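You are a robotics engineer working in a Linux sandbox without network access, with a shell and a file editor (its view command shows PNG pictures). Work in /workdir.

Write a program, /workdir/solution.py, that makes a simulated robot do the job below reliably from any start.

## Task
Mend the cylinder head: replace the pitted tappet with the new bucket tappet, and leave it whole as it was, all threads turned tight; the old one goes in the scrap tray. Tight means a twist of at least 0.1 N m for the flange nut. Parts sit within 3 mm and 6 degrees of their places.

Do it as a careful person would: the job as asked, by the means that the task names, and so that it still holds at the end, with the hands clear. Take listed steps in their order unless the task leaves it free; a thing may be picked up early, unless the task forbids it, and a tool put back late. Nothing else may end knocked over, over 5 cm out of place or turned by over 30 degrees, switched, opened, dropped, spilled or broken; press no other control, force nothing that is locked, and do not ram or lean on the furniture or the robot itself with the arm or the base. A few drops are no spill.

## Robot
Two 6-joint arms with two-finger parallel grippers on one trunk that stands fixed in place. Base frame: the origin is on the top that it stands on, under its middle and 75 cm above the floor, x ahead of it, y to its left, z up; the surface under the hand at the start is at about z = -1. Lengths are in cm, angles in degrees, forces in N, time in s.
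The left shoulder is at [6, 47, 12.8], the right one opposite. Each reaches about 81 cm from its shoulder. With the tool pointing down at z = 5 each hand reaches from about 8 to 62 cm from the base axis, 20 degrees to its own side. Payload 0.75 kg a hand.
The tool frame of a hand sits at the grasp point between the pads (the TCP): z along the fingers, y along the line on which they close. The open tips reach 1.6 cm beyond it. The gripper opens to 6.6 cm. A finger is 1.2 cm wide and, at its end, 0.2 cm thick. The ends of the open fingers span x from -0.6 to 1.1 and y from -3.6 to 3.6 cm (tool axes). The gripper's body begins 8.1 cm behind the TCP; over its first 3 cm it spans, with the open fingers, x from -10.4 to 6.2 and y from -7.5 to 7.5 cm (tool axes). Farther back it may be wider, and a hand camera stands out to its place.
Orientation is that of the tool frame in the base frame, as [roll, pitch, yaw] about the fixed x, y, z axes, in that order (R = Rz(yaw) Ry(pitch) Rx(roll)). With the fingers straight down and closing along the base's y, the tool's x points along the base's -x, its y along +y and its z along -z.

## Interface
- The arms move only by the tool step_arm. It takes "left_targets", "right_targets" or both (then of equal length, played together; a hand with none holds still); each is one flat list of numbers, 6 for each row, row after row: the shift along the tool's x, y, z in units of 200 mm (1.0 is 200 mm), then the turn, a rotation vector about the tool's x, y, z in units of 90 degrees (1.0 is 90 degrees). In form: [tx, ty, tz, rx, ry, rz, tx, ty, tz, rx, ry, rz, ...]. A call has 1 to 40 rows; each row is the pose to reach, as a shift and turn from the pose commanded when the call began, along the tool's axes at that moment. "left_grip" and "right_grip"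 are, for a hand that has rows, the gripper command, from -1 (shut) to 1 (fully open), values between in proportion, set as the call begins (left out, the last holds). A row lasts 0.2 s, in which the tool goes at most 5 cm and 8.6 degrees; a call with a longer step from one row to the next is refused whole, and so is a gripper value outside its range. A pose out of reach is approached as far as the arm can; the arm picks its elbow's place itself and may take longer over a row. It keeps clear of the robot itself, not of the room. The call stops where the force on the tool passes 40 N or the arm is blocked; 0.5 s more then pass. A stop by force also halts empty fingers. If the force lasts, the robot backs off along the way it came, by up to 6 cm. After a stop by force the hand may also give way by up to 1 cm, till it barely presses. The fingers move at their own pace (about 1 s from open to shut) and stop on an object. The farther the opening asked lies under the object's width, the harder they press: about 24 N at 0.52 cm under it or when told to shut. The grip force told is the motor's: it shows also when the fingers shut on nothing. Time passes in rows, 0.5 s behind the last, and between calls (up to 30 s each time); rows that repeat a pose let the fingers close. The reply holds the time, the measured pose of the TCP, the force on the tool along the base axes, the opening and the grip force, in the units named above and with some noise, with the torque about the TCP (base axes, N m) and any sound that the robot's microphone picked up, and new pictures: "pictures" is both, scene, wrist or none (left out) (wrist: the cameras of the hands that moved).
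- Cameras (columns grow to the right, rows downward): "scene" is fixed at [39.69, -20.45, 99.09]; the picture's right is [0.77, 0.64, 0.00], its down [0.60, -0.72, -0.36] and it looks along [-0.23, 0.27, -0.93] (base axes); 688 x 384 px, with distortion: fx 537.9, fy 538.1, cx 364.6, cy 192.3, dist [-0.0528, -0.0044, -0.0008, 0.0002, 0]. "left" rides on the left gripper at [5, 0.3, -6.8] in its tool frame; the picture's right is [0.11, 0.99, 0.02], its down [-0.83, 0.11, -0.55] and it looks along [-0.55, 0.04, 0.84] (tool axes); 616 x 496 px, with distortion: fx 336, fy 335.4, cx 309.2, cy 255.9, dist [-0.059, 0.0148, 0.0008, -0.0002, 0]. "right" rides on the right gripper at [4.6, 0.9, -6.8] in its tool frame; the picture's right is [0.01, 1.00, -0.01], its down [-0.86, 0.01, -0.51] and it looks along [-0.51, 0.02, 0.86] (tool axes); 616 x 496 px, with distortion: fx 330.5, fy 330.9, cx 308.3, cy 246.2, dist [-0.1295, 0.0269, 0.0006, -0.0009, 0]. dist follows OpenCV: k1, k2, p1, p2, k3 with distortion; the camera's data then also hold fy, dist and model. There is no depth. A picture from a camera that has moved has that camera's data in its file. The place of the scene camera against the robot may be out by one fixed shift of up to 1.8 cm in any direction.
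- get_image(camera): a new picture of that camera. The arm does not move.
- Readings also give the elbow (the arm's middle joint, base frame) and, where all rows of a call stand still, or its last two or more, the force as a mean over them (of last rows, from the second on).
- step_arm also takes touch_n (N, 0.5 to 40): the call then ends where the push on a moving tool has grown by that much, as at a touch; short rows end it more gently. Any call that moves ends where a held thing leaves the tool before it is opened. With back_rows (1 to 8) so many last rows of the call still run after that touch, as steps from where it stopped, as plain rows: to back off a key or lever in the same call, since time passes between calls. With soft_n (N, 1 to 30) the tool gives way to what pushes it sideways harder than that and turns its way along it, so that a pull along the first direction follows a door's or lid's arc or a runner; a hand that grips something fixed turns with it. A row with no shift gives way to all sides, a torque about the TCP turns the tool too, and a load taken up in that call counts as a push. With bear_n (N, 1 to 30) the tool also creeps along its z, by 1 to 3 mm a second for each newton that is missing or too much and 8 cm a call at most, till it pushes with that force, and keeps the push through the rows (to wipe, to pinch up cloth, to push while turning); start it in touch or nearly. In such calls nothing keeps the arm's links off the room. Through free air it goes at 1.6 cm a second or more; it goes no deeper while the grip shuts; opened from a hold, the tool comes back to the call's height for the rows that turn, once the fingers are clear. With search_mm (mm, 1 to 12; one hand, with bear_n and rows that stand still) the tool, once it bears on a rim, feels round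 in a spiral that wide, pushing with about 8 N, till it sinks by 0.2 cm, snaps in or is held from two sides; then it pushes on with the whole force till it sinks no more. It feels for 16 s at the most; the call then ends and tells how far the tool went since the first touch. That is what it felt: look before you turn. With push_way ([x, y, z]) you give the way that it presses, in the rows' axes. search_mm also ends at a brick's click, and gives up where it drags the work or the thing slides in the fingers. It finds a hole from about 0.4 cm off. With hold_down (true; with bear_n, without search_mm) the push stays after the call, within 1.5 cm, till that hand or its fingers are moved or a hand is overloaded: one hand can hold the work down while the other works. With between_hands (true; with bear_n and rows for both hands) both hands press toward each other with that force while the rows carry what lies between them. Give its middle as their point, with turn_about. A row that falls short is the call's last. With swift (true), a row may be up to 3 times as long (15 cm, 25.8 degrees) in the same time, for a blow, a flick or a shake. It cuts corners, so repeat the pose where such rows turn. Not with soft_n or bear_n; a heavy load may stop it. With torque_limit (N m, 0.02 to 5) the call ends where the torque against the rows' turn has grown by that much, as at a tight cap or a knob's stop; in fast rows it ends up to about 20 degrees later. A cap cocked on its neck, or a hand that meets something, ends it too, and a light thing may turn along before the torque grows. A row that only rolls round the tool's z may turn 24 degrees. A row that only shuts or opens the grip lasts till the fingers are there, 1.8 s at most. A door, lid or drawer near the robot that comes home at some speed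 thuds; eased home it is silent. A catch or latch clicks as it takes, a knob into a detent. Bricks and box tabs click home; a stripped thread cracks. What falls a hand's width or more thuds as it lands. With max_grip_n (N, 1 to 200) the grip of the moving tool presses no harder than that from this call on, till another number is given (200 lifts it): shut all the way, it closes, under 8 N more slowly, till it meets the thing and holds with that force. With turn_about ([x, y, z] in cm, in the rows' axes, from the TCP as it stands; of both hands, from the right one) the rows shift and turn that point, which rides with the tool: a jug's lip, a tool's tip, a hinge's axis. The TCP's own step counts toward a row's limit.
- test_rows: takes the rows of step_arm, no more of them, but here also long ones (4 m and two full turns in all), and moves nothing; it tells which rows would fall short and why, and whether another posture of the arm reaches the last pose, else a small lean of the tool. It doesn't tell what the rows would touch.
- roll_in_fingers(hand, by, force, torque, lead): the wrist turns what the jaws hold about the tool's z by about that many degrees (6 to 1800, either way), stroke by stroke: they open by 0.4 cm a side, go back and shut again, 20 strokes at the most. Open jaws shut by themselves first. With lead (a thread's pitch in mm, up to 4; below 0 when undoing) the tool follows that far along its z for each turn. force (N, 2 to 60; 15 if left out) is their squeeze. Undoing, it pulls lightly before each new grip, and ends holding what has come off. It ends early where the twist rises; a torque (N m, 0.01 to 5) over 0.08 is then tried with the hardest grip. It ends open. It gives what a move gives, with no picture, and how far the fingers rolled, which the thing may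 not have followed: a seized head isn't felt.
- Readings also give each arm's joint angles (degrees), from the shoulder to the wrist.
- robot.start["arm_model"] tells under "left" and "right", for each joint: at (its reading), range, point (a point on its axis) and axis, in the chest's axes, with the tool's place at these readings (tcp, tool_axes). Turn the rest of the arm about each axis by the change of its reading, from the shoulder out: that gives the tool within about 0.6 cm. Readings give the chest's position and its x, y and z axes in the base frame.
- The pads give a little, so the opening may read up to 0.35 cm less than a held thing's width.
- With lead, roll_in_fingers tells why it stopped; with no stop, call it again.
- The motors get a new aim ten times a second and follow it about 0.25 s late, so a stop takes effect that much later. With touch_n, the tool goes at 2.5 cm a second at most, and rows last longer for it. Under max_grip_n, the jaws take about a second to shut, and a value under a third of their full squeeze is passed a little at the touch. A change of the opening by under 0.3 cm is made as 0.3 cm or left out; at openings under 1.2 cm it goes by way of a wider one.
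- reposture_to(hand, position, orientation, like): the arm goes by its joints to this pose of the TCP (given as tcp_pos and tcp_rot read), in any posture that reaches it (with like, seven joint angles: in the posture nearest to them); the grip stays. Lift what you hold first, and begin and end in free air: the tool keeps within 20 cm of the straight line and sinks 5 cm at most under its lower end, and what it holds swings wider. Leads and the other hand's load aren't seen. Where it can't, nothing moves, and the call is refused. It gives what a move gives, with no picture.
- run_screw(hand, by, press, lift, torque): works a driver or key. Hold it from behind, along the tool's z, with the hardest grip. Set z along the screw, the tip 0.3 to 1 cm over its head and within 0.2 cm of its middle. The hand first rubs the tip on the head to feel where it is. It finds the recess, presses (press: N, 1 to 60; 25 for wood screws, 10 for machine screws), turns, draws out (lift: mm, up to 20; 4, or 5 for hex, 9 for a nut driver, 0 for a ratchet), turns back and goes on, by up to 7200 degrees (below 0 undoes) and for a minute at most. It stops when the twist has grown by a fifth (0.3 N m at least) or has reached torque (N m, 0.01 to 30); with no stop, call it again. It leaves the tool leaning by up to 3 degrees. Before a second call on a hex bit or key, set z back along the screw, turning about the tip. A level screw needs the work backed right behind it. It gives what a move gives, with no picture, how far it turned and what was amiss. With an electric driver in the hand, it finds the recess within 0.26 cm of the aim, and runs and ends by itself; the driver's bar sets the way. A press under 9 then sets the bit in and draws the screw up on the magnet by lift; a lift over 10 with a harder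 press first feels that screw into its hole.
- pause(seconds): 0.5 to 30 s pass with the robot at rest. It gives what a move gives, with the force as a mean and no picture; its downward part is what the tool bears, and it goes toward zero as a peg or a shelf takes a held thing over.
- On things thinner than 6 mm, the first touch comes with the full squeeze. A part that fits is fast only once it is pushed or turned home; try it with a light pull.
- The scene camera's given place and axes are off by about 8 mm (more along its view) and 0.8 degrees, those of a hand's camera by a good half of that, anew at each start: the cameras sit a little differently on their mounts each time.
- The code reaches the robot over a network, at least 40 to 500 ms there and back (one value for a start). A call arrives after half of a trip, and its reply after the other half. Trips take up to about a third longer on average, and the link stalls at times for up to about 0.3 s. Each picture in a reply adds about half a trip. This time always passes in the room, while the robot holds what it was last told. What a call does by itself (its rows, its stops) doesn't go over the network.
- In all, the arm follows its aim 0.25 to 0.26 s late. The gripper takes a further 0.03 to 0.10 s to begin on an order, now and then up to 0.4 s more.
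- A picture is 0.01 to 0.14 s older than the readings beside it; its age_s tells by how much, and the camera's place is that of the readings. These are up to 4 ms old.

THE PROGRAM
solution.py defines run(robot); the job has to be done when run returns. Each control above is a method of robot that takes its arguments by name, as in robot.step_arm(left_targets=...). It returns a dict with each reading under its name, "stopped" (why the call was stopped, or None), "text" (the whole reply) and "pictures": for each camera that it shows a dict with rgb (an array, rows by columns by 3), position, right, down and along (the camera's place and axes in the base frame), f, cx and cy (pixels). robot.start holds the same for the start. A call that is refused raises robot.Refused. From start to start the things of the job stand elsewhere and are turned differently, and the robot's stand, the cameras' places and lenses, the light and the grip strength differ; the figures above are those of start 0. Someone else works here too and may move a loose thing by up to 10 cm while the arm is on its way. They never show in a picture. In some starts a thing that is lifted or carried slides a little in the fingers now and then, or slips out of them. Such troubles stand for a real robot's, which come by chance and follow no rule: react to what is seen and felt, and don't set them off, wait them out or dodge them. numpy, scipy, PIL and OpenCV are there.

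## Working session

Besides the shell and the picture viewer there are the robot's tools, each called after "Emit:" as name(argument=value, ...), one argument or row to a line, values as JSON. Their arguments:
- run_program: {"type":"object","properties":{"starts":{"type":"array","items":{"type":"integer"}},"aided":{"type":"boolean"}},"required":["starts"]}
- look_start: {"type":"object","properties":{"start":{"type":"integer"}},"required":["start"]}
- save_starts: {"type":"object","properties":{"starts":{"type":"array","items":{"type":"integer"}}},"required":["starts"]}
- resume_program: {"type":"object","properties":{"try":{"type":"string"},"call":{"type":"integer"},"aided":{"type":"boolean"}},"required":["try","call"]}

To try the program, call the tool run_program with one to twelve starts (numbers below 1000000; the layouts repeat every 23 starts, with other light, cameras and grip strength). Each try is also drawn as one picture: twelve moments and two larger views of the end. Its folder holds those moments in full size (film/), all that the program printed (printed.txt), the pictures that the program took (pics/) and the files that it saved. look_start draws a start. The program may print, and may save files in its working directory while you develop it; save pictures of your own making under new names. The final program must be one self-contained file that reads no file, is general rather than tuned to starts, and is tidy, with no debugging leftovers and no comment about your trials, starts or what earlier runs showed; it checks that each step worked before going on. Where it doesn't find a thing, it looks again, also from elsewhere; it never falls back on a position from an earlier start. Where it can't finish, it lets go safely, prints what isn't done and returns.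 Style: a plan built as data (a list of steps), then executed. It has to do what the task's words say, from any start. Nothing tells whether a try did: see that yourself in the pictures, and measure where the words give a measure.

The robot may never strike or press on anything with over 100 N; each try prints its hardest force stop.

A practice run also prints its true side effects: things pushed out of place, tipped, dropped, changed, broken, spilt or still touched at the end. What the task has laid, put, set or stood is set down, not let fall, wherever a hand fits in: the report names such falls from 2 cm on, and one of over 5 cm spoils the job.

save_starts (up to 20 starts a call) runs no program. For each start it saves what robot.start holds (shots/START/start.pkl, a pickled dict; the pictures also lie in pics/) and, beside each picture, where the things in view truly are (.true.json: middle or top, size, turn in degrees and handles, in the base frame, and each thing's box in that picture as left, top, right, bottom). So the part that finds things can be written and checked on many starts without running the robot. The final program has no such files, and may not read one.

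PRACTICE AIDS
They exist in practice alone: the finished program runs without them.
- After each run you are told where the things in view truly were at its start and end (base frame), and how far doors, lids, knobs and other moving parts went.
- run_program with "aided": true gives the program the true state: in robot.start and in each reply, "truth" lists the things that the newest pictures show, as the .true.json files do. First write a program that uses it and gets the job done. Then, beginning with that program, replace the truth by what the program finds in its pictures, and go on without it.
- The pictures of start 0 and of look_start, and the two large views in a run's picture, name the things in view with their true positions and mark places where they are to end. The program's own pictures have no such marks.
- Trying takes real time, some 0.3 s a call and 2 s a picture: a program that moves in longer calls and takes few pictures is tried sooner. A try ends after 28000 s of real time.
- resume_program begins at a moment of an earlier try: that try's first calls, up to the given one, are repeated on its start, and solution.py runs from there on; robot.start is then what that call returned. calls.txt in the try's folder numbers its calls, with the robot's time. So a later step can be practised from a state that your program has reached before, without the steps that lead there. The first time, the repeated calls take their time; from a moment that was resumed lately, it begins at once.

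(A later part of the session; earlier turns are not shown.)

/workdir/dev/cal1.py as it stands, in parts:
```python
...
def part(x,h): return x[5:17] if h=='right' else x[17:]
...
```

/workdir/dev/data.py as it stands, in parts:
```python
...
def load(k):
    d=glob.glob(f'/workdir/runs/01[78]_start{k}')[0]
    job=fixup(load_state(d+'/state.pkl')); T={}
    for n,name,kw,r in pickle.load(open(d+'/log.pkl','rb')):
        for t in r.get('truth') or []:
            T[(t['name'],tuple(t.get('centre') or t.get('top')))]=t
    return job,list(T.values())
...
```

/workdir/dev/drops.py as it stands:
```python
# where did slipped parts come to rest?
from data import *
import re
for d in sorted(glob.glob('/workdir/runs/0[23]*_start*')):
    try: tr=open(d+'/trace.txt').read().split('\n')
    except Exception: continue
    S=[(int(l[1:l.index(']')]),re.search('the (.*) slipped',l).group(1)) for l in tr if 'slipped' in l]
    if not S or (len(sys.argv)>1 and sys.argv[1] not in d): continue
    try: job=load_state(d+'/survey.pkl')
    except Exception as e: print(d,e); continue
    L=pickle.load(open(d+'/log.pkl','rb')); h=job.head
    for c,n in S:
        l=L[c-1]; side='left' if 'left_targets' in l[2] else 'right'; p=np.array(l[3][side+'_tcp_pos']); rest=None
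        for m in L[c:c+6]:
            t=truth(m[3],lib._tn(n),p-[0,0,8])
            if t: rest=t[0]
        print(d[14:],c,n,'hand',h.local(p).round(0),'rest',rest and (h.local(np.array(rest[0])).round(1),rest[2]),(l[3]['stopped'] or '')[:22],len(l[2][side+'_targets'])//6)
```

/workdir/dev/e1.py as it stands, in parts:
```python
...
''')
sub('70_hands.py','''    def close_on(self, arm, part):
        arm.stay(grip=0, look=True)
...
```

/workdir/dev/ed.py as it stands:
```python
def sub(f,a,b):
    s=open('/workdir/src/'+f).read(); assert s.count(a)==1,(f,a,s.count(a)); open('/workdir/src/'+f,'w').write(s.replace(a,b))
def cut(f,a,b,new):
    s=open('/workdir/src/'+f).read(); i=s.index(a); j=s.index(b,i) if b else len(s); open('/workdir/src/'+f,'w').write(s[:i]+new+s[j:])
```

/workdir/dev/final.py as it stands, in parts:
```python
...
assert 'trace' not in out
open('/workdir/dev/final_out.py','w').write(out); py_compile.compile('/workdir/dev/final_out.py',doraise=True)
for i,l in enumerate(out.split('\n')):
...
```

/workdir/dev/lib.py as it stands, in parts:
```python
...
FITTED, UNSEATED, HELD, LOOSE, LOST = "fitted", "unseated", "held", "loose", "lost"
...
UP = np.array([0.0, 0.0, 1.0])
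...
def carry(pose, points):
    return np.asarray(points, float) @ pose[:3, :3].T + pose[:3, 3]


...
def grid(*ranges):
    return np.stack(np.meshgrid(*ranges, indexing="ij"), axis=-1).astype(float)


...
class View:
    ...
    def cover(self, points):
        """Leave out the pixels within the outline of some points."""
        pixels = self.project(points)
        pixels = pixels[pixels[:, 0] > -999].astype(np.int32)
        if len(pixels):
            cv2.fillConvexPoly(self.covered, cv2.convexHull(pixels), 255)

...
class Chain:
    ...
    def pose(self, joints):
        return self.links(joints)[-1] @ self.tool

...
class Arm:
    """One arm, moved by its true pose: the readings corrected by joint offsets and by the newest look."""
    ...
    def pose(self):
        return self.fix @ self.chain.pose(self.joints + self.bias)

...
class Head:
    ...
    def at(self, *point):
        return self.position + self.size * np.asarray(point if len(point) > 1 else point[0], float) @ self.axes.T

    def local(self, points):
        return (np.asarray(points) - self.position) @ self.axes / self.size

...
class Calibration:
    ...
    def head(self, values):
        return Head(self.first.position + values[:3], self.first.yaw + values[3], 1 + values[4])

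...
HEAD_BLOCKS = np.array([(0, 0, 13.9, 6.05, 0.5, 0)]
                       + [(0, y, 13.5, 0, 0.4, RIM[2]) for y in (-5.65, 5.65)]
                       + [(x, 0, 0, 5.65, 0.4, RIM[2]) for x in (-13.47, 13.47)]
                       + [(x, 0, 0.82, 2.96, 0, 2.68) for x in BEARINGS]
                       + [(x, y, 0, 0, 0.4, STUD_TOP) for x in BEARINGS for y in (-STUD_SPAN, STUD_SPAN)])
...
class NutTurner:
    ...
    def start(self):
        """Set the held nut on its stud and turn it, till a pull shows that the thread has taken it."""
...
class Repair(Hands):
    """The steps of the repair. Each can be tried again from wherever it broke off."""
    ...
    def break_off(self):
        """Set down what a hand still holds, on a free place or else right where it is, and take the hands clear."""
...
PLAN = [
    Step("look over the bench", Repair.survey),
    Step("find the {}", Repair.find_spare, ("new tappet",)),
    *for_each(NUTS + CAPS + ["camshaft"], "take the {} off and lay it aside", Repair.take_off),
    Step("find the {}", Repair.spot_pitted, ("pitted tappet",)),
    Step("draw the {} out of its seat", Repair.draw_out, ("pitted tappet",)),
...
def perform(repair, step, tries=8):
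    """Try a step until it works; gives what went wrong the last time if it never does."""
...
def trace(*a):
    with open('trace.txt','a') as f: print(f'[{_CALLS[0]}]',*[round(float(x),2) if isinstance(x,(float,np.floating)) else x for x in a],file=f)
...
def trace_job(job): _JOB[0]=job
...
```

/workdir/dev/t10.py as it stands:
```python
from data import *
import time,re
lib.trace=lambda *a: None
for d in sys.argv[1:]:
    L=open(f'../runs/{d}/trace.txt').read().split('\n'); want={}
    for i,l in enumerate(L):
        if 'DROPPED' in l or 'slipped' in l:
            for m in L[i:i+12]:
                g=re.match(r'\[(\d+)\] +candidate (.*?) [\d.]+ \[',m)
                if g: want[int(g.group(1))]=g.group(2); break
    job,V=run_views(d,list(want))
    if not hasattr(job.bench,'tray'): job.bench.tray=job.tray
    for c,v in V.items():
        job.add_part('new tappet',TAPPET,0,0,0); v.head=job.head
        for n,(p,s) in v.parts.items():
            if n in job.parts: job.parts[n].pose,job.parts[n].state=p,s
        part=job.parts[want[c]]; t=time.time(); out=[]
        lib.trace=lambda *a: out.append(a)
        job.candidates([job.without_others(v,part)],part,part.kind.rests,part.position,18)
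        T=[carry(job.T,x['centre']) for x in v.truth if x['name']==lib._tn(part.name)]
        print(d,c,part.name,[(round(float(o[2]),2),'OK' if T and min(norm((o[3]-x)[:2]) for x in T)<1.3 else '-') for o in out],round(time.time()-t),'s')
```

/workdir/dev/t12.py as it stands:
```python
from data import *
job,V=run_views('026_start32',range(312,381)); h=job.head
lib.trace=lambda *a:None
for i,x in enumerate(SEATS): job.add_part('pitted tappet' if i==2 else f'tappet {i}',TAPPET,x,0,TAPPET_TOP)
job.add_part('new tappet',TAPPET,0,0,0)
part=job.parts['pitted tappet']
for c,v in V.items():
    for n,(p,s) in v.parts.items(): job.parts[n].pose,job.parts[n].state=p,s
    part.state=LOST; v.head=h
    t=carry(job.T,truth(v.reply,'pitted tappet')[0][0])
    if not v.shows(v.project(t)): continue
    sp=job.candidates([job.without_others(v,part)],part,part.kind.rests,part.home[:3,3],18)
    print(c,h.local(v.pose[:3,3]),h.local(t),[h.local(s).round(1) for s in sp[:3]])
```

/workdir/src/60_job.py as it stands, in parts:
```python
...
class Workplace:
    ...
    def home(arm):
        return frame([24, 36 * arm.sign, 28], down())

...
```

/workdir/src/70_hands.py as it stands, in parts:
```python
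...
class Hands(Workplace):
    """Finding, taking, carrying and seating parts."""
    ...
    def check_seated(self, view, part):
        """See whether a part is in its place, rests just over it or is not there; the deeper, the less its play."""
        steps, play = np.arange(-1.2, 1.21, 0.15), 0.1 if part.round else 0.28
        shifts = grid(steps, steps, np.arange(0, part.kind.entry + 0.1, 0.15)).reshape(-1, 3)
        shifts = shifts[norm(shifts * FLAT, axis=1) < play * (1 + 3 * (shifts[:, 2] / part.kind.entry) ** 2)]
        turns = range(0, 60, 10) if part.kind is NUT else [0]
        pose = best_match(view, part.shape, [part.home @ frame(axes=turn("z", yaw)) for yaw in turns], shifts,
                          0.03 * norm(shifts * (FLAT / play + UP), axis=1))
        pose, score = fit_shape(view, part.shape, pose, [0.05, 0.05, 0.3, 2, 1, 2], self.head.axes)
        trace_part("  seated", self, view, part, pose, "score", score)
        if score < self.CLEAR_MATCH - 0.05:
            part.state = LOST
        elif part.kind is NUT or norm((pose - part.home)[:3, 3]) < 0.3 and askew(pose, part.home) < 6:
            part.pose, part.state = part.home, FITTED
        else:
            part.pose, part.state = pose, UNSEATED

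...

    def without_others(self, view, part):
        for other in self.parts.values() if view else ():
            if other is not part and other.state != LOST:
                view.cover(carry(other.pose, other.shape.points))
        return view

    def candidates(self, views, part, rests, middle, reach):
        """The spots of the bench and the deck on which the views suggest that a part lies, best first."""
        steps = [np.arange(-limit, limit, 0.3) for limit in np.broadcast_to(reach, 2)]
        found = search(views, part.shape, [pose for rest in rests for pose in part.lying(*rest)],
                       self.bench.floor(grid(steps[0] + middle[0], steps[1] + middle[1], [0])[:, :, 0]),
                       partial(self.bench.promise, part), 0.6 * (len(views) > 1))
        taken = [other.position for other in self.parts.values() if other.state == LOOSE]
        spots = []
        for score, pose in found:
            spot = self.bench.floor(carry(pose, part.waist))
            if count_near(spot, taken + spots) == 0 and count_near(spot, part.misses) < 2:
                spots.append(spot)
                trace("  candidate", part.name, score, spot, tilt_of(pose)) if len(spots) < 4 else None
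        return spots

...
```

```bash
cd /workdir/dev && python3 t10.py 024_start0 024_start14 024_start18 024_start21 024_start3 024_start8 > /tmp/before.txt; cat > /tmp/e.py <<'EOF'
import sys; sys.path.insert(0,'/workdir/dev')
from ed import *
cut('70_hands.py','    def without_others(self','    def candidates(','''    def without_others(self, view, part):
        """A view without the head's fixed features and the other parts."""
        if view:
            for x, y, length, width, rounding, top in HEAD_BLOCKS[1:]:
                corners = grid([-1, 1], [-1, 1], [0, 1]).reshape(-1, 3) * [length + rounding, width + rounding, top]
                view.cover(self.head.at(corners + [x, y, 0]))
            for other in self.parts.values():
                if other is not part and other.state != LOST:
                    view.cover(carry(other.pose, other.shape.points))
        return view

''')
EOF
python3 /tmp/e.py; sh build.sh;  python3 t10.py 024_start0 024_start14 024_start18 024_start21 024_start3 024_start8 > /tmp/after.txt; paste <(sed "s/024_start//; s/[(),']//g" /tmp/before.txt) <(sed "s/.*\[/[/; s/[(),']//g" /tmp/after.txt); python3 t12.py | sed 's/array//g' | cut -c1-150 | awk 'NR%3==1'
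```

```text
0 204 third nut [0.33 OK 0.12 - 0.12 -] 2 s	[0.33 OK 0.12 - 0.12 -] 3 s
0 239 second bearing cap [0.25 OK 0.17 - 0.03 -] 9 s	[0.25 OK 0.17 - 0.03 -] 7 s
0 250 second bearing cap [0.33 OK 0.06 - 0.04 -] 7 s	[0.33 OK 0.06 - 0.04 -] 8 s
0 286 fourth nut [0.39 - 0.23 - 0.16 -] 3 s	[0.39 - 0.23 - 0.16 -] 3 s
0 333 second bearing cap [0.51 OK 0.22 - 0.12 -] 9 s	[0.51 OK 0.22 - 0.12 -] 8 s
0 349 new tappet [0.2 OK 0.18 - 0.13 -] 2 s	[0.2 OK 0.19 - 0.09 -] 2 s
0 385 third nut [0.32 - 0.23 - 0.19 -] 3 s	[0.33 - 0.25 - 0.24 -] 3 s
0 402 fourth nut [0.29 - 0.28 - 0.27 -] 3 s	[0.25 OK 0.19 - 0.07 -] 3 s
0 430 new tappet [0.49 OK 0.22 - 0.04 -] 2 s	[0.49 OK 0.22 - 0.04 -] 1 s
14 157 first nut [0.34 OK 0.2 - 0.12 -] 3 s	[0.34 OK 0.2 - 0.12 -] 2 s
14 220 first bearing cap [0.37 OK 0.07 -] 10 s	[0.37 OK 0.07 -] 10 s
14 344 second nut [0.26 OK 0.18 - 0.15 -] 2 s	[0.26 OK 0.18 - 0.15 -] 2 s
14 356 first bearing cap [0.19 OK 0.17 - 0.15 -] 6 s	[0.19 OK 0.17 - 0.14 -] 7 s
14 384 new tappet [0.23 - 0.09 - 0.03 -] 2 s	[0.29 - 0.09 - 0.03 -] 2 s
14 474 second nut [0.34 OK 0.3 - 0.21 -] 3 s	[0.34 OK 0.2 - 0.12 -] 3 s
18 177 third nut [0.27 OK 0.13 - 0.12 -] 2 s	[0.27 OK 0.13 - 0.12 -] 3 s
18 194 second bearing cap [0.41 OK 0.19 - 0.09 -] 7 s	[0.41 OK 0.19 - 0.09 -] 9 s
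18 232 fourth nut [0.36 OK 0.26 - 0.18 -] 3 s	[0.36 OK 0.26 - 0.18 -] 3 s
18 264 second bearing cap [0.33 OK 0.09 - 0.08 -] 9 s	[0.33 OK 0.09 - 0.08 -] 9 s
18 320 new tappet [0.41 OK 0.05 -] 2 s	[0.41 OK 0.05 -] 2 s
18 333 new tappet [0.22 -] 2 s	[0.27 -] 2 s
21 176 first nut [0.29 OK 0.1 - 0.07 -] 3 s	[0.29 OK 0.1 - 0.07 -] 3 s
21 188 first bearing cap [0.26 - 0.21 OK 0.15 -] 8 s	[0.26 - 0.21 OK 0.15 -] 8 s
21 232 second nut [0.26 OK 0.13 - 0.09 -] 2 s	[0.26 OK 0.16 - 0.09 -] 3 s
21 298 first bearing cap [0.43 OK 0.18 - 0.08 -] 8 s	[0.43 OK 0.18 - 0.09 -] 9 s
21 382 new tappet [] 1 s	[0.01 -] 1 s
21 423 first nut [0.43 OK 0.21 - 0.2 -] 3 s	[0.51 OK 0.3 - 0.28 -] 3 s
21 448 second nut [0.24 - 0.19 - 0.18 OK] 3 s	[0.3 OK 0.28 - 0.27 -] 3 s
3 172 first nut [0.25 OK 0.15 - 0.09 -] 3 s	[0.25 OK 0.15 - 0.09 -] 2 s
3 212 first bearing cap [0.38 OK] 8 s	[0.38 OK] 7 s
3 226 second nut [0.44 OK 0.12 - 0.01 -] 3 s	[0.44 OK 0.12 - 0.01 -] 3 s
3 288 first bearing cap [0.44 OK 0.11 - 0.07 -] 7 s	[0.44 OK 0.11 - 0.07 -] 7 s
3 325 new tappet [0.35 OK 0.22 - 0.17 -] 2 s	[0.35 OK 0.22 - 0.17 -] 2 s
3 337 first nut [0.39 OK 0.29 - 0.29 -] 3 s	[0.46 OK 0.36 - 0.29 -] 3 s
3 360 second nut [0.21 - 0.2 - 0.19 -] 3 s	[0.29 - 0.21 - 0.2 OK] 3 s
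3 372 new tappet [0.17 - 0.06 -] 2 s	[0.24 -] 2 s
8 148 third nut [0.39 - 0.14 - 0.13 -] 2 s	[0.39 - 0.14 - 0.13 -] 3 s
8 186 second bearing cap [0.42 OK 0.09 - 0.04 -] 8 s	[0.42 OK 0.09 - 0.04 -] 7 s
8 197 fourth nut [0.43 OK 0.19 - 0.18 -] 3 s	[0.43 OK 0.19 - 0.18 -] 3 s
8 235 second bearing cap [0.21 OK 0.21 - 0.14 -] 8 s	[0.21 OK 0.21 - 0.14 -] 7 s
8 264 new tappet [0.45 OK 0.13 - 0.06 -] 2 s	[0.45 OK 0.08 - 0.06 -] 2 s
8 276 third nut [0.29 OK 0.23 - 0.22 -] 3 s	[0.29 OK 0.25 - 0.15 -] 4 s
8 291 fourth nut [0.35 OK 0.33 OK 0.3 -] 3 s	[0.34 OK 0.33 OK 0.25 -] 3 s
8 311 new tappet [0.46 OK 0.21 - 0.09 -] 2 s	[0.46 OK 0.21 - 0.13 -] 2 s
313 [ 2.93  0.09 14.46] [1.1  3.65 1.52] [([-1.2, -0.1,  0. ]), ([1. , 3.7, 0. ])]
327 [5.3  0.08 7.82] [1.31 3.73 1.52] [([1.3, 3.7, 0. ])]
332 [ 3.85 -0.62 12.11] [1.1  3.65 1.52] [([1. , 3.7, 0. ])]
339 [ 4.36 -0.18 11.79] [1.21 3.74 1.52] []
342 [ 3.7  -2.43 10.13] [1.21 3.74 1.52] []
350 [ 1.75 -2.98 15.77] [1.21 3.74 1.52] [([1.3, 3.7, 0. ]), ([-1.3, -0.4,  0. ])]
356 [ 4.33 -0.22  8.21] [1.31 3.73 1.41] [([1.3, 3.7, 0. ])]
361 [ 3.32 -0.25 12.96] [1.2  3.64 1.41] []
371 [ 3.46 -1.13 12.45] [1.27 3.33 1.41] [([1.3, 3.4, 0. ])]
374 [ 3.88  0.92 10.27] [1.27 3.33 1.41] []
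```

```bash
cd /workdir/dev && cat > /tmp/e.py <<'EOF'
import sys; sys.path.insert(0,'/workdir/dev')
from ed import *
sub('70_hands.py','''        if score < self.CLEAR_MATCH - 0.05:
            part.state = LOST
        elif''','''        if score < self.CLEAR_MATCH - 0.05 or pose[2, 3] < part.home[2, 3] - 0.3:
            part.state = LOST
        elif''')
EOF
python3 /tmp/e.py; cat > exp13.py <<'EOF'
# development only: the job without screwing on, with parts let go of on purpose on the way
_rng=[None]; _budget=[0]
_send=Arm.send; _note=Hands.note_load
def _note2(self,arm,part):
    _note(self,arm,part); arm.slip=None
    if _budget[0]: _budget[0]=0; arm.slip=1.5+_rng[0].exponential(9)
def _send2(self,steps,grip=None,look=False,**o):
    if self.load and getattr(self,'slip',None) is not None and len(steps)>4:
        steps=np.array(steps); cum=np.cumsum(norm(np.diff(np.r_[np.zeros((1,3)),steps[:,:3,3]],axis=0),axis=1))
        if cum[-1]>self.slip:
            k=max(0,int(np.searchsorted(cum,self.slip))-1); self.slip=None
            _send(self,steps[:k+1]); trace('DROPPING',self.load.name,_JOB[0].head.local(self.position))
            _send(self,list(inv(steps[k])@steps[k+1:k+3]) or [np.eye(4)],grip=self.opening+0.6)
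            return _send(self,[np.eye(4)],grip=0,look=True)
        self.slip-=cum[-1]
    return _send(self,steps,grip,look,**o)
Arm.send=_send2; Hands.note_load=_note2
def _exp(robot):
    job=Repair(robot); trace_job(job)
    _rng[0]=rng=np.random.default_rng(int(np.sum(robot.start['pictures']['scene']['rgb'])))
    plan=PLAN[:16]+PLAN[6:9]+PLAN[13:16]; failed=set()
    for step in plan:
        if set(step.names[:1])&failed: continue
        _budget[0]=rng.uniform()<(.3 if 'nut' in str(step) else .6)
        m=perform(job,step,6)
        if m:
            trace('GAVE UP',step,m); job.break_off(); failed|=set(step.names[:1])
            if 'shaft' in str(step) or len(failed)>2: break
    job.break_off()
_run=_exp
EOF
sh build.sh dev/exp13.py
```

```text
(no output)
```

Emit:
run_program(
  starts=[46,47,48,49,50,51,53,54,55,56],
  aided=true,
)

```text
start 46: the program ran to its end; ended at 3059 s after 681 calls; force stops 0; side effects: ch cap0 on the floor; ch rest was pushed out of place; picture: runs/027_start46/film.png
truly, at the start (base frame, cm): bucket tappet middle [13.3, -15.1, 7.9], turned 93.0 degrees; bucket tappet middle [13.1, -11.4, 7.9], turned 93.0 degrees; bucket tappet middle [29.9, 6.3, 0.3], turned 49.0 degrees; bucket tappet middle [12.5, 1.7, 7.9], turned 93.0 degrees; bucket tappet middle [12.4, 5.4, 7.9], turned 93.0 degrees; camshaft middle [12.9, -6.4, 10.8], turned 93.0 degrees; cam bearing cap middle [13.0, -9.1, 11.5], turned 93.0 degrees; cam bearing cap middle [12.6, -0.6, 11.5], turned 93.0 degrees; flange nut middle [15.1, -9.0, 13.2], turned -100.0 degrees; flange nut middle [10.9, -9.1, 13.1], turned -119.0 degrees; flange nut middle [14.7, -0.5, 13.0], turned 93.0 degrees; flange nut middle [10.5, -0.7, 13.0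], turned 93.0 degrees; pitted tappet middle [12.7, -3.0, 7.9], turned 93.0 degrees; scrap tray top [8.6, 18.5, -0.6], turned 167.0 degrees; camshaft rest middle [24.3, -37.2, 1.1], turned 73.0 degrees; red scrap tray middle [8.6, 18.5, 0.3], turned -13.0 degrees
truly, at the end (base frame, cm): bucket tappet middle [13.3, -15.1, 7.9], turned 93.0 degrees; bucket tappet middle [13.1, -11.4, 7.9], turned 93.0 degrees; bucket tappet middle [12.9, -6.7, 7.9], turned 93.0 degrees; bucket tappet middle [12.7, -3.1, 7.9], turned -117.0 degrees; bucket tappet middle [12.5, 1.7, 7.9], turned 93.0 degrees; bucket tappet middle [12.4, 5.4, 7.9], turned 93.0 degrees; camshaft middle [-2.1, -29.3, 0.6], turned 167.0 degrees; cam bearing cap middle [134.1, 44.2, -74.2], turned 154.0 degrees; cam bearing cap middle [-1.8, -15.2, -0.1], turned 4.0 degrees; flange nut middle [26.1, -22.8, -0.4], turned -160.0 degrees; flange nut middle [2.3, -23.1, -0.4], turned -179.0 degrees; flange nut middle [22.4, -26.1, -0.4], turned 158.0 degrees; flange nut middle [6.5, -27.0, -0.4], turned -147.0 degrees; pitted tappet middle [8.3, 18.2, 0.7], turned -19.0 degrees; scrap tray top [8.6, 18.4, -0.6], turned 167.0 degrees; camshaft rest middle [29.0, -32.4, 1.1], turned 73.0 degrees

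start 47: the program ran to its end; ended at 3422 s after 734 calls; force stops 4, the hardest at 47 N; side effects: none; picture: runs/027_start47/film.png
truly, at the start (base frame, cm): bucket tappet middle [16.7, 4.3, 9.0], turned -97.0 degrees; bucket tappet middle [16.3, 0.6, 9.0], turned -97.0 degrees; bucket tappet middle [15.3, -7.9, 9.0], turned -97.0 degrees; bucket tappet middle [14.7, -12.7, 9.0], turned -97.0 degrees; bucket tappet middle [16.8, -25.3, 1.2], turned 155.0 degrees; camshaft middle [15.7, -4.5, 12.0], turned -97.0 degrees; cam bearing cap middle [16.0, -1.8, 12.7], turned -97.0 degrees; cam bearing cap middle [15.0, -10.3, 12.7], turned -97.0 degrees; flange nut middle [13.9, -1.5, 14.3], turned 148.0 degrees; flange nut middle [18.1, -2.0, 14.5], turned -166.0 degrees; flange nut middle [12.8, -10.1, 14.3], turned -97.0 degrees; flange nut middle [17.1, -10.6, 14.3], turned -97.0 degrees; scrap tray top [0.7, -25.6, 0.3], turned 59.0 degrees; camshaft rest middle [7.3, 28.7, 2.1], turned -97.0 degrees; red scrap tray middle [0.7, -25.6, 1.1], turned -121.0 degrees; polish bottle middle [30.6, 81.8, 6.0], turned -97.0 degrees
truly, at the end (base frame, cm): bucket tappet middle [16.7, 4.3, 9.0], turned -97.0 degrees; bucket tappet middle [16.3, 0.6, 9.0], turned -97.0 degrees; bucket tappet middle [15.7, -4.2, 9.0], turned -97.0 degrees; bucket tappet middle [15.3, -7.9, 9.0], turned -97.0 degrees; bucket tappet middle [14.7, -12.7, 9.0], turned -97.0 degrees; bucket tappet middle [14.0, -18.4, 11.5], turned 166.0 degrees; camshaft middle [41.8, -45.3, 1.8], turned -157.0 degrees; cam bearing cap middle [30.3, -41.1, 0.8], turned -96.0 degrees; cam bearing cap middle [40.2, -37.3, 0.8], turned -97.0 degrees; flange nut middle [22.3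, -29.0, 0.6], turned -153.0 degrees; flange nut middle [32.4, -41.3, 2.3], turned -104.0 degrees; flange nut middle [26.1, -33.2, 0.6], turned -158.0 degrees; flange nut middle [32.2, -35.3, 0.6], turned -157.0 degrees; pitted tappet middle [14.3, -16.1, 10.0], turned -112.0 degrees; scrap tray top [0.7, -25.6, 0.3], turned 59.0 degrees; camshaft rest middle [7.3, 28.7, 2.1], turned -97.0 degrees

start 48: the program ran to its end; ended at 2930 s after 501 calls; force stops 0; side effects: none; picture: runs/027_start48/film.png
truly, at the start (base frame, cm): bucket tappet middle [1.6, -30.1, 0.6], turned -175.0 degrees; camshaft middle [15.7, -1.9, 10.8], turned -83.0 degrees; cam bearing cap middle [15.4, 0.7, 11.5], turned -83.0 degrees; cam bearing cap middle [16.4, -7.4, 11.5], turned -83.0 degrees; flange nut middle [13.4, 0.5, 13.0], turned -83.0 degrees; flange nut middle [17.4, 0.9, 13.0], turned -83.0 degrees; flange nut middle [14.3, -7.7, 13.0], turned 134.0 degrees; flange nut middle [18.4, -7.2, 13.2], turned -141.0 degrees; pitted tappet middle [14.7, 6.5, 8.0], turned -83.0 degrees; scrap tray top [21.6, -29.4, -0.2], turned 13.0 degrees; red scrap tray middle [21.6, -29.4, 0.6], turned -167.0 degrees
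truly, at the end (base frame, cm): bucket tappet middle [1.6, -30.1, 0.6], turned -175.0 degrees; bucket tappet middle [15.2, 3.0, 8.0], turned -83.0 degrees; bucket tappet middle [15.7, -1.6, 8.0], turned -83.0 degrees; bucket tappet middle [16.1, -5.1, 8.0], turned -83.0 degrees; bucket tappet middle [16.6, -9.7, 8.0], turned -83.0 degrees; bucket tappet middle [17.1, -13.2, 8.0], turned -83.0 degrees; camshaft middle [16.0, -2.8, 11.1], turned -83.0 degrees; cam bearing cap middle [29.5, 20.4, 0.2], turned 90.0 degrees; cam bearing cap middle [7.3, -23.1, 0.2], turned -84.0 degrees; flange nut middle [13.6, 19.0, 0.0], turned -24.0 degrees; flange nut middle [27.5, 15.0, 0.0], turned -23.0 degrees; flange nut middle [5.3, -19.0, 0.0], turned -46.0 degrees; flange nut middle [31.5, -17.3, 0.0], turned 39.0 degrees; pitted tappet middle [14.7, 6.5, 8.0], turned -83.0 degrees; scrap tray top [21.6, -29.4, -0.2], turned 13.0 degrees; red scrap tray middle [21.6, -29.4, 0.6], turned -167.0 degrees

start 49: the program ran to its end; ended at 1622 s after 631 calls; force stops 0; side effects: none; picture: runs/027_start49/film.png
truly, at the start (base frame, cm): bucket tappet middle [16.2, 3.9, 8.3], turned -98.0 degrees; bucket tappet middle [15.1, -4.8, 8.3], turned -98.0 degrees; bucket tappet middle [-8.1, -35.3, 0.3], turned 86.0 degrees; bucket tappet middle [13.4, -17.3, 8.3], turned -98.0 degrees; camshaft middle [15.0, -5.1, 11.4], turned -98.0 degrees; cam bearing cap middle [15.4, -2.4, 12.1], turned -98.0 degrees; cam bearing cap middle [14.3, -11.1, 12.1], turned -98.0 degrees; flange nut middle [13.2, -2.1, 13.7], turned 127.0 degrees; flange nut middle [17.6, -2.7, 13.7], turned -98.0 degrees; flange nut middle [12.1, -10.8, 13.7], turned 79.0 degrees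; flange nut middle [16.4, -11.4, 13.8], turned -71.0 degrees; pitted tappet middle [13.9, -13.6, 8.3], turned -98.0 degrees; scrap tray top [16.2, -29.4, -0.6], turned -107.0 degrees; red scrap tray middle [16.2, -29.4, 0.2], turned 73.0 degrees; cylinder head leaflet middle [38.4, -3.5, 13.4], turned -96.0 degrees; shampoo bottle middle [38.4, 79.9, 5.1], turned -98.0 degrees
truly, at the end (base frame, cm): bucket tappet middle [16.2, 3.9, 8.3], turned -99.0 degrees; bucket tappet middle [15.7, 0.1, 8.3], turned -98.0 degrees; bucket tappet middle [15.1, -4.8, 8.3], turned -98.0 degrees; bucket tappet middle [14.6, -8.6, 8.3], turned -98.0 degrees; bucket tappet middle [13.9, -13.5, 8.3], turned 154.0 degrees; bucket tappet middle [13.4, -17.3, 8.3], turned -98.0 degrees; camshaft middle [15.1, -5.0, 11.4], turned -98.0 degrees; cam bearing cap middle [15.4, -2.3, 12.1], turned -97.0 degrees; cam bearing cap middle [14.3, -11.0, 12.1], turned -98.0 degrees; flange nut middle [2.5, -26.6, -0.3], turned 68.0 degrees; flange nut middle [27.1, -36.5, -0.3], turned -38.0 degrees; flange nut middle [-1.6, -22.7, -0.3], turned 80.0 degrees; flange nut middle [33.0, -36.4, -0.3], turned -10.0 degrees; pitted tappet middle [16.2, -29.9, 0.7], turned 5.0 degrees; scrap tray top [16.2, -29.4, -0.6], turned -107.0 degrees; red scrap tray middle [16.2, -29.4, 0.2], turned 73.0 degrees

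start 50: the program ran to its end; ended at 2577 s after 637 calls; force stops 10, the hardest at 45 N; side effects: none; picture: runs/027_start50/film.png
truly, at the start (base frame, cm): bucket tappet middle [16.8, 4.0, 9.0], turned -87.0 degrees; bucket tappet middle [17.0, 0.3, 9.0], turned -87.0 degrees; bucket tappet middle [17.3, -4.5, 9.0], turned -87.0 degrees; bucket tappet middle [2.1, -27.5, 1.2], turned 150.0 degrees; bucket tappet middle [17.9, -13.1, 9.0], turned -87.0 degrees; bucket tappet middle [18.1, -16.8, 9.0], turned -87.0 degrees; camshaft middle [17.4, -4.8, 11.9], turned -87.0 degrees; cam bearing cap middle [17.2, -2.1, 12.7], turned -87.0 degrees; cam bearing cap middle [17.7, -10.7, 12.7], turned -87.0 degrees; flange nut middle [15.0, -2.2, 14.4], turned 92.0 degrees; flange nut middle [19.3, -2.0, 14.3], turned -143.0 degrees; flange nut middle [15.6, -10.8, 14.4], turned 113.0 degrees; flange nut middle [19.8, -10.5, 14.4], turned -109.0 degrees; pitted tappet middle [17.6, -8.2, 9.0], turned -87.0 degrees; scrap tray top [21.2, -31.4, 0.3], turned 29.0 degrees; cylinder head leaflet middle [44.7, -15.8, 12.4], turned -103.0 degrees
truly, at the end (base frame, cm): bucket tappet middle [16.8, 4.0, 9.0], turned -87.0 degrees; bucket tappet middle [17.0, 0.3, 9.0], turned -87.0 degrees; bucket tappet middle [17.3, -4.5, 9.0], turned -86.0 degrees; bucket tappet middle [17.6, -8.0, 11.5], turned 14.0 degrees; bucket tappet middle [17.9, -13.1, 9.0], turned -87.0 degrees; bucket tappet middle [18.1, -16.8, 9.0], turned -87.0 degrees; camshaft middle [41.1, -51.2, 1.8], turned -161.0 degrees; cam bearing cap middle [14.1, -6.2, 10.0], turned -23.0 degrees; cam bearing cap middle [33.4, -45.5, 0.8], turned -87.0 degrees; flange nut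 middle [-0.9, -16.0, 0.6], turned 141.0 degrees; flange nut middle [9.5, -27.1, 0.6], turned -53.0 degrees; flange nut middle [5.6, -23.1, 0.6], turned -157.0 degrees; flange nut middle [27.4, -41.3, 0.6], turned -170.0 degrees; pitted tappet middle [17.6, -8.2, 9.0], turned -86.0 degrees; scrap tray top [21.2, -31.4, 0.3], turned 29.0 degrees; red scrap tray middle [21.2, -31.4, 1.2], turned -151.0 degrees

start 51: the program ran to its end; ended at 3536 s after 895 calls; force stops 1, the hardest at 40 N; side effects: none; picture: runs/027_start51/film.png
truly, at the start (base frame, cm): bucket tappet middle [14.9, 6.4, 8.6], turned -87.0 degrees; bucket tappet middle [15.1, 2.7, 8.6], turned -87.0 degrees; bucket tappet middle [15.6, -5.9, 8.6], turned -87.0 degrees; bucket tappet middle [5.4, -27.7, 0.8], turned -157.0 degrees; camshaft middle [15.4, -2.5, 11.5], turned -87.0 degrees; cam bearing cap middle [15.3, 0.3, 12.2], turned -87.0 degrees; cam bearing cap middle [15.8, -8.3, 12.2], turned -87.0 degrees; flange nut middle [13.1, 0.1, 13.8], turned -126.0 degrees; flange nut middle [17.4, 0.4, 13.7], turned -87.0 degrees; flange nut middle [13.6, -8.4, 13.8], turned 18.0 degrees; flange nut middle [17.9, -8.2, 13.9], turned 76.0 degrees; pitted tappet middle [15.9, -10.7, 8.6], turned -87.0 degrees; scrap tray top [17.6, -30.4, -0.1], turned 90.0 degrees; red scrap tray middle [17.6, -30.4, 0.7], turned -90.0 degrees; camshaft rest middle [4.2, 28.7, 1.6], turned -132.0 degrees
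truly, at the end (base frame, cm): bucket tappet middle [14.9, 6.3, 8.6], turned -88.0 degrees; bucket tappet middle [15.1, 2.7, 8.6], turned -87.0 degrees; bucket tappet middle [15.4, -2.2, 8.6], turned -87.0 degrees; bucket tappet middle [15.6, -5.9, 8.6], turned -87.0 degrees; bucket tappet middle [16.1, -14.4, 8.6], turned -87.0 degrees; camshaft middle [15.3, -2.4, 11.3], turned -87.0 degrees; cam bearing cap middle [15.3, 0.2, 12.2], turned -87.0 degrees; cam bearing cap middle [15.8, -8.2, 12.2], turned -87.0 degrees; flange nut middle [17.7, 18.9, 0.2], turned 94.0 degrees; flange nut middle [3.5, -21.4, 0.2], turned -131.0 degrees; flange nut middle [18.4, -6.0, 9.4], turned 125.0 degrees; pitted tappet middle [17.4, -31.1, 1.2], turned -5.0 degrees; scrap tray top [17.6, -30.4, -0.1], turned 90.0 degrees; red scrap tray middle [17.6, -30.4, 0.7], turned -90.0 degrees; camshaft rest middle [4.2, 28.7, 1.6], turned -132.0 degrees

start 53: the program ran to its end; ended at 2839 s after 760 calls; force stops 6, the hardest at 62 N; side effects: none; picture: runs/027_start53/film.png
truly, at the start (base frame, cm): bucket tappet middle [15.2, -11.5, 8.2], turned 98.0 degrees; bucket tappet middle [14.1, -3.4, 8.2], turned 98.0 degrees; bucket tappet middle [13.6, 0.1, 8.2], turned 98.0 degrees; bucket tappet middle [27.9, -1.0, 0.8], turned -153.0 degrees; bucket tappet middle [12.4, 8.3, 8.2], turned 98.0 degrees; camshaft middle [14.0, -3.1, 11.0], turned 98.0 degrees; cam bearing cap middle [14.4, -5.7, 11.7], turned 98.0 degrees; cam bearing cap middle [13.3, 2.4, 11.7], turned 98.0 degrees; flange nut middle [16.4, -5.4, 13.3], turned -180.0 degrees; flange nut middle [12.4, -6.0, 13.2], turned 98.0 degrees; flange nut middle [15.3, 2.7, 13.2],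 turned 98.0 degrees; flange nut middle [11.2, 2.2, 13.3], turned 16.0 degrees; pitted tappet middle [12.9, 4.8, 8.2], turned 98.0 degrees; scrap tray top [8.5, 24.7, -0.1], turned 86.0 degrees; red scrap tray middle [8.5, 24.7, 0.8], turned -94.0 degrees; camshaft rest middle [34.1, -34.0, 1.6], turned 99.0 degrees
truly, at the end (base frame, cm): bucket tappet middle [15.2, -11.5, 8.2], turned 98.0 degrees; bucket tappet middle [14.7, -8.0, 8.2], turned 98.0 degrees; bucket tappet middle [14.1, -3.4, 8.2], turned 98.0 degrees; bucket tappet middle [13.6, 0.1, 8.2], turned 98.0 degrees; bucket tappet middle [13.1, 3.8, 11.5], turned 1.0 degrees; bucket tappet middle [12.4, 8.3, 8.2], turned 98.0 degrees; camshaft middle [11.6, -27.1, 1.3], turned -173.0 degrees; cam bearing cap middle [6.7, -18.6, 0.4], turned -116.0 degrees; cam bearing cap middle [19.8, 25.1, 0.4], turned 98.0 degrees; flange nut middle [28.4, -20.8, 0.2], turned 125.0 degrees; flange nut middle [23.9, 15.2, 0.2], turned 38.0 degrees; flange nut middle [19.9, 19.0, 0.2], turned 78.0 degrees; pitted tappet middle [12.9, 5.0, 9.2], turned 62.0 degrees; scrap tray top [8.5, 24.7, -0.1], turned 86.0 degrees; camshaft rest middle [34.1, -34.0, 1.6], turned 99.0 degrees; red scrap tray middle [8.5, 24.7, 0.8], turned -94.0 degrees

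start 54: the program ran to its end; ended at 4344 s after 870 calls; force stops 0; side effects: none; picture: runs/027_start54/film.png
truly, at the start (base frame, cm): bucket tappet middle [15.2, -14.2, 9.0], turned 85.0 degrees; bucket tappet middle [15.5, -10.5, 9.0], turned 85.0 degrees; bucket tappet middle [15.9, -5.5, 9.0], turned 85.0 degrees; bucket tappet middle [16.2, -1.7, 9.0], turned 85.0 degrees; bucket tappet middle [24.2, -2.1, 1.1], turned 38.0 degrees; camshaft middle [15.9, -5.2, 12.0], turned 85.0 degrees; cam bearing cap middle [15.7, -8.0, 12.8], turned 85.0 degrees; cam bearing cap middle [16.4, 0.7, 12.8], turned 85.0 degrees; flange nut middle [17.9, -8.2, 14.3], turned 85.0 degrees; flange nut middle [13.5, -7.8, 14.3], turned 85.0 degrees; flange nut middle [18.6, 0.6, 14.5], turned -55.0 degrees; flange nut middle [14.2, 0.9, 14.4], turned -37.0 degrees; pitted tappet middle [16.6, 3.2, 9.0], turned 85.0 degrees; scrap tray top [28.7, 19.0, 0.2], turned 22.0 degrees; red scrap tray middle [28.7, 19.0, 1.0], turned -158.0 degrees; camshaft rest middle [29.8, -29.0, 1.8], turned 98.0 degrees
truly, at the end (base frame, cm): bucket tappet middle [15.2, -14.2, 9.0], turned 85.0 degrees; bucket tappet middle [15.5, -10.5, 9.0], turned 85.0 degrees; bucket tappet middle [15.9, -5.5, 9.0], turned 85.0 degrees; bucket tappet middle [16.2, -1.7, 9.0], turned 85.0 degrees; bucket tappet middle [16.5, 2.1, 12.6], turned 104.0 degrees; bucket tappet middle [16.9, 7.0, 9.0], turned 85.0 degrees; camshaft middle [19.0, -31.7, 1.7], turned -50.0 degrees; cam bearing cap middle [-0.1, -22.7, 0.7], turned -4.0 degrees; cam bearing cap middle [5.2, -4.8, 0.6], turned 122.0 degrees; flange nut middle [21.5, -26.8, 0.4], turned -93.0 degrees; flange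 nut middle [6.0, -24.8, 0.4], turned -4.0 degrees; flange nut middle [6.1, 14.4, 0.4], turned 127.0 degrees; flange nut middle [16.8, 20.5, 0.4], turned 143.0 degrees; pitted tappet middle [16.7, 3.6, 10.0], turned 116.0 degrees; scrap tray top [28.7, 19.0, 0.2], turned 22.0 degrees; camshaft rest middle [29.8, -29.0, 1.8], turned 98.0 degrees

start 55: the program ran to its end; ended at 2080 s after 708 calls; force stops 2, the hardest at 53 N; side effects: none; picture: runs/027_start55/film.png
truly, at the start (base frame, cm): bucket tappet middle [14.1, 5.8, 8.5], turned -84.0 degrees; bucket tappet middle [14.4, 2.2, 8.5], turned -84.0 degrees; bucket tappet middle [6.4, -29.6, 0.9], turned 144.0 degrees; bucket tappet middle [15.3, -6.2, 8.5], turned -84.0 degrees; bucket tappet middle [16.2, -14.6, 8.5], turned -84.0 degrees; camshaft middle [15.0, -2.9, 11.4], turned -84.0 degrees; cam bearing cap middle [14.7, -0.2, 12.2], turned -84.0 degrees; cam bearing cap middle [15.6, -8.6, 12.2], turned -84.0 degrees; flange nut middle [12.6, -0.4, 13.9], turned -144.0 degrees; flange nut middle [16.8, 0.0, 13.9], turned -126.0 degrees; flange nut middle [13.5, -8.8, 13.9], turned -80.0 degrees; flange nut middle [17.7, -8.4, 13.8], turned 100.0 degrees; scrap tray top [21.2, -29.4, 0.0], turned -148.0 degrees; red scrap tray middle [21.2, -29.4, 0.8], turned 32.0 degrees; cylinder head leaflet middle [42.9, 3.4, 13.9], turned -76.0 degrees
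truly, at the end (base frame, cm): bucket tappet middle [14.1, 5.8, 8.6], turned -84.0 degrees; bucket tappet middle [14.4, 2.2, 8.6], turned -84.0 degrees; bucket tappet middle [13.0, -37.2, 1.1], turned 30.0 degrees; bucket tappet middle [15.3, -6.2, 8.6], turned -84.0 degrees; bucket tappet middle [16.2, -14.6, 8.6], turned -83.0 degrees; camshaft middle [14.8, -2.8, 11.2], turned -84.0 degrees; cam bearing cap middle [14.7, -0.2, 12.2], turned -84.0 degrees; cam bearing cap middle [15.6, -8.5, 12.2], turned -84.0 degrees; flange nut middle [27.3, -20.5, 0.3], turned 71.0 degrees; flange nut middle [35.2, -29.5, 0.3], turned 131.0 degrees; flange nut middle [2.7, -20.8, 0.3], turned 99.0 degrees; flange nut middle [3.5, -16.6, 0.3], turned 160.0 degrees; pitted tappet middle [21.4, -29.5, 1.3], turned -65.0 degrees; scrap tray top [21.3, -29.3, 0.0], turned -148.0 degrees; cylinder head leaflet middle [36.6, 29.4, 13.9], turned -119.0 degrees; red scrap tray middle [21.3, -29.3, 0.8], turned 32.0 degrees

start 56: the program ran to its end; ended at 3814 s after 760 calls; force stops 4, the hardest at 48 N; side effects: none; picture: runs/027_start56/film.png
truly, at the start (base frame, cm): bucket tappet middle [5.8, -20.1, 0.8], turned 156.0 degrees; bucket tappet middle [14.5, 0.2, 8.5], turned -87.0 degrees; bucket tappet middle [14.9, -8.3, 8.5], turned -87.0 degrees; bucket tappet middle [15.2, -13.1, 8.5], turned -87.0 degrees; camshaft middle [14.7, -5.0, 11.4], turned -87.0 degrees; cam bearing cap middle [14.6, -2.3, 12.2], turned -87.0 degrees; cam bearing cap middle [15.0, -10.7, 12.2], turned -87.0 degrees; flange nut middle [12.5, -2.4, 13.7], turned -87.0 degrees; flange nut middle [16.7, -2.1, 13.7], turned 15.0 degrees; flange nut middle [12.9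, -10.8, 13.9], turned -125.0 degrees; flange nut middle [17.2, -10.6, 13.9], turned -130.0 degrees; pitted tappet middle [14.3, 3.8, 8.5], turned -87.0 degrees; scrap tray top [17.6, -28.3, -0.1], turned 39.0 degrees; cylinder head leaflet middle [44.1, -13.9, 13.5], turned -95.0 degrees; red scrap tray middle [17.6, -28.3, 0.7], turned -141.0 degrees
truly, at the end (base frame, cm): bucket tappet middle [14.4, 3.8, 9.6], turned 55.0 degrees; bucket tappet middle [14.4, 0.1, 8.5], turned -87.0 degrees; bucket tappet middle [14.7, -4.7, 8.5], turned -87.0 degrees; bucket tappet middle [14.9, -8.3, 8.5], turned -87.0 degrees; bucket tappet middle [15.2, -13.1, 8.5], turned -87.0 degrees; bucket tappet middle [15.3, -16.8, 8.5], turned -87.0 degrees; camshaft middle [44.5, -52.6, 1.4], turned -147.0 degrees; cam bearing cap middle [33.3, -47.5, 0.4], turned -87.0 degrees; cam bearing cap middle [29.3, -53.4, 0.4], turned -87.0 degrees; flange nut middle [3.6, -24.9, 0.2], turned 3.0 degrees; flange nut middle [32.2, -47.8, 1.9], turned -141.0 degrees; flange nut middle [17.5, -13.9, 9.4], turned -66.0 degrees; flange nut middle [27.5, -43.3, 0.2], turned -71.0 degrees; pitted tappet middle [17.9, -28.3, 1.2], turned -82.0 degrees; scrap tray top [17.6, -28.2, -0.1], turned 39.0 degrees; red scrap tray middle [17.6, -28.2, 0.7], turned -141.0 degrees
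```

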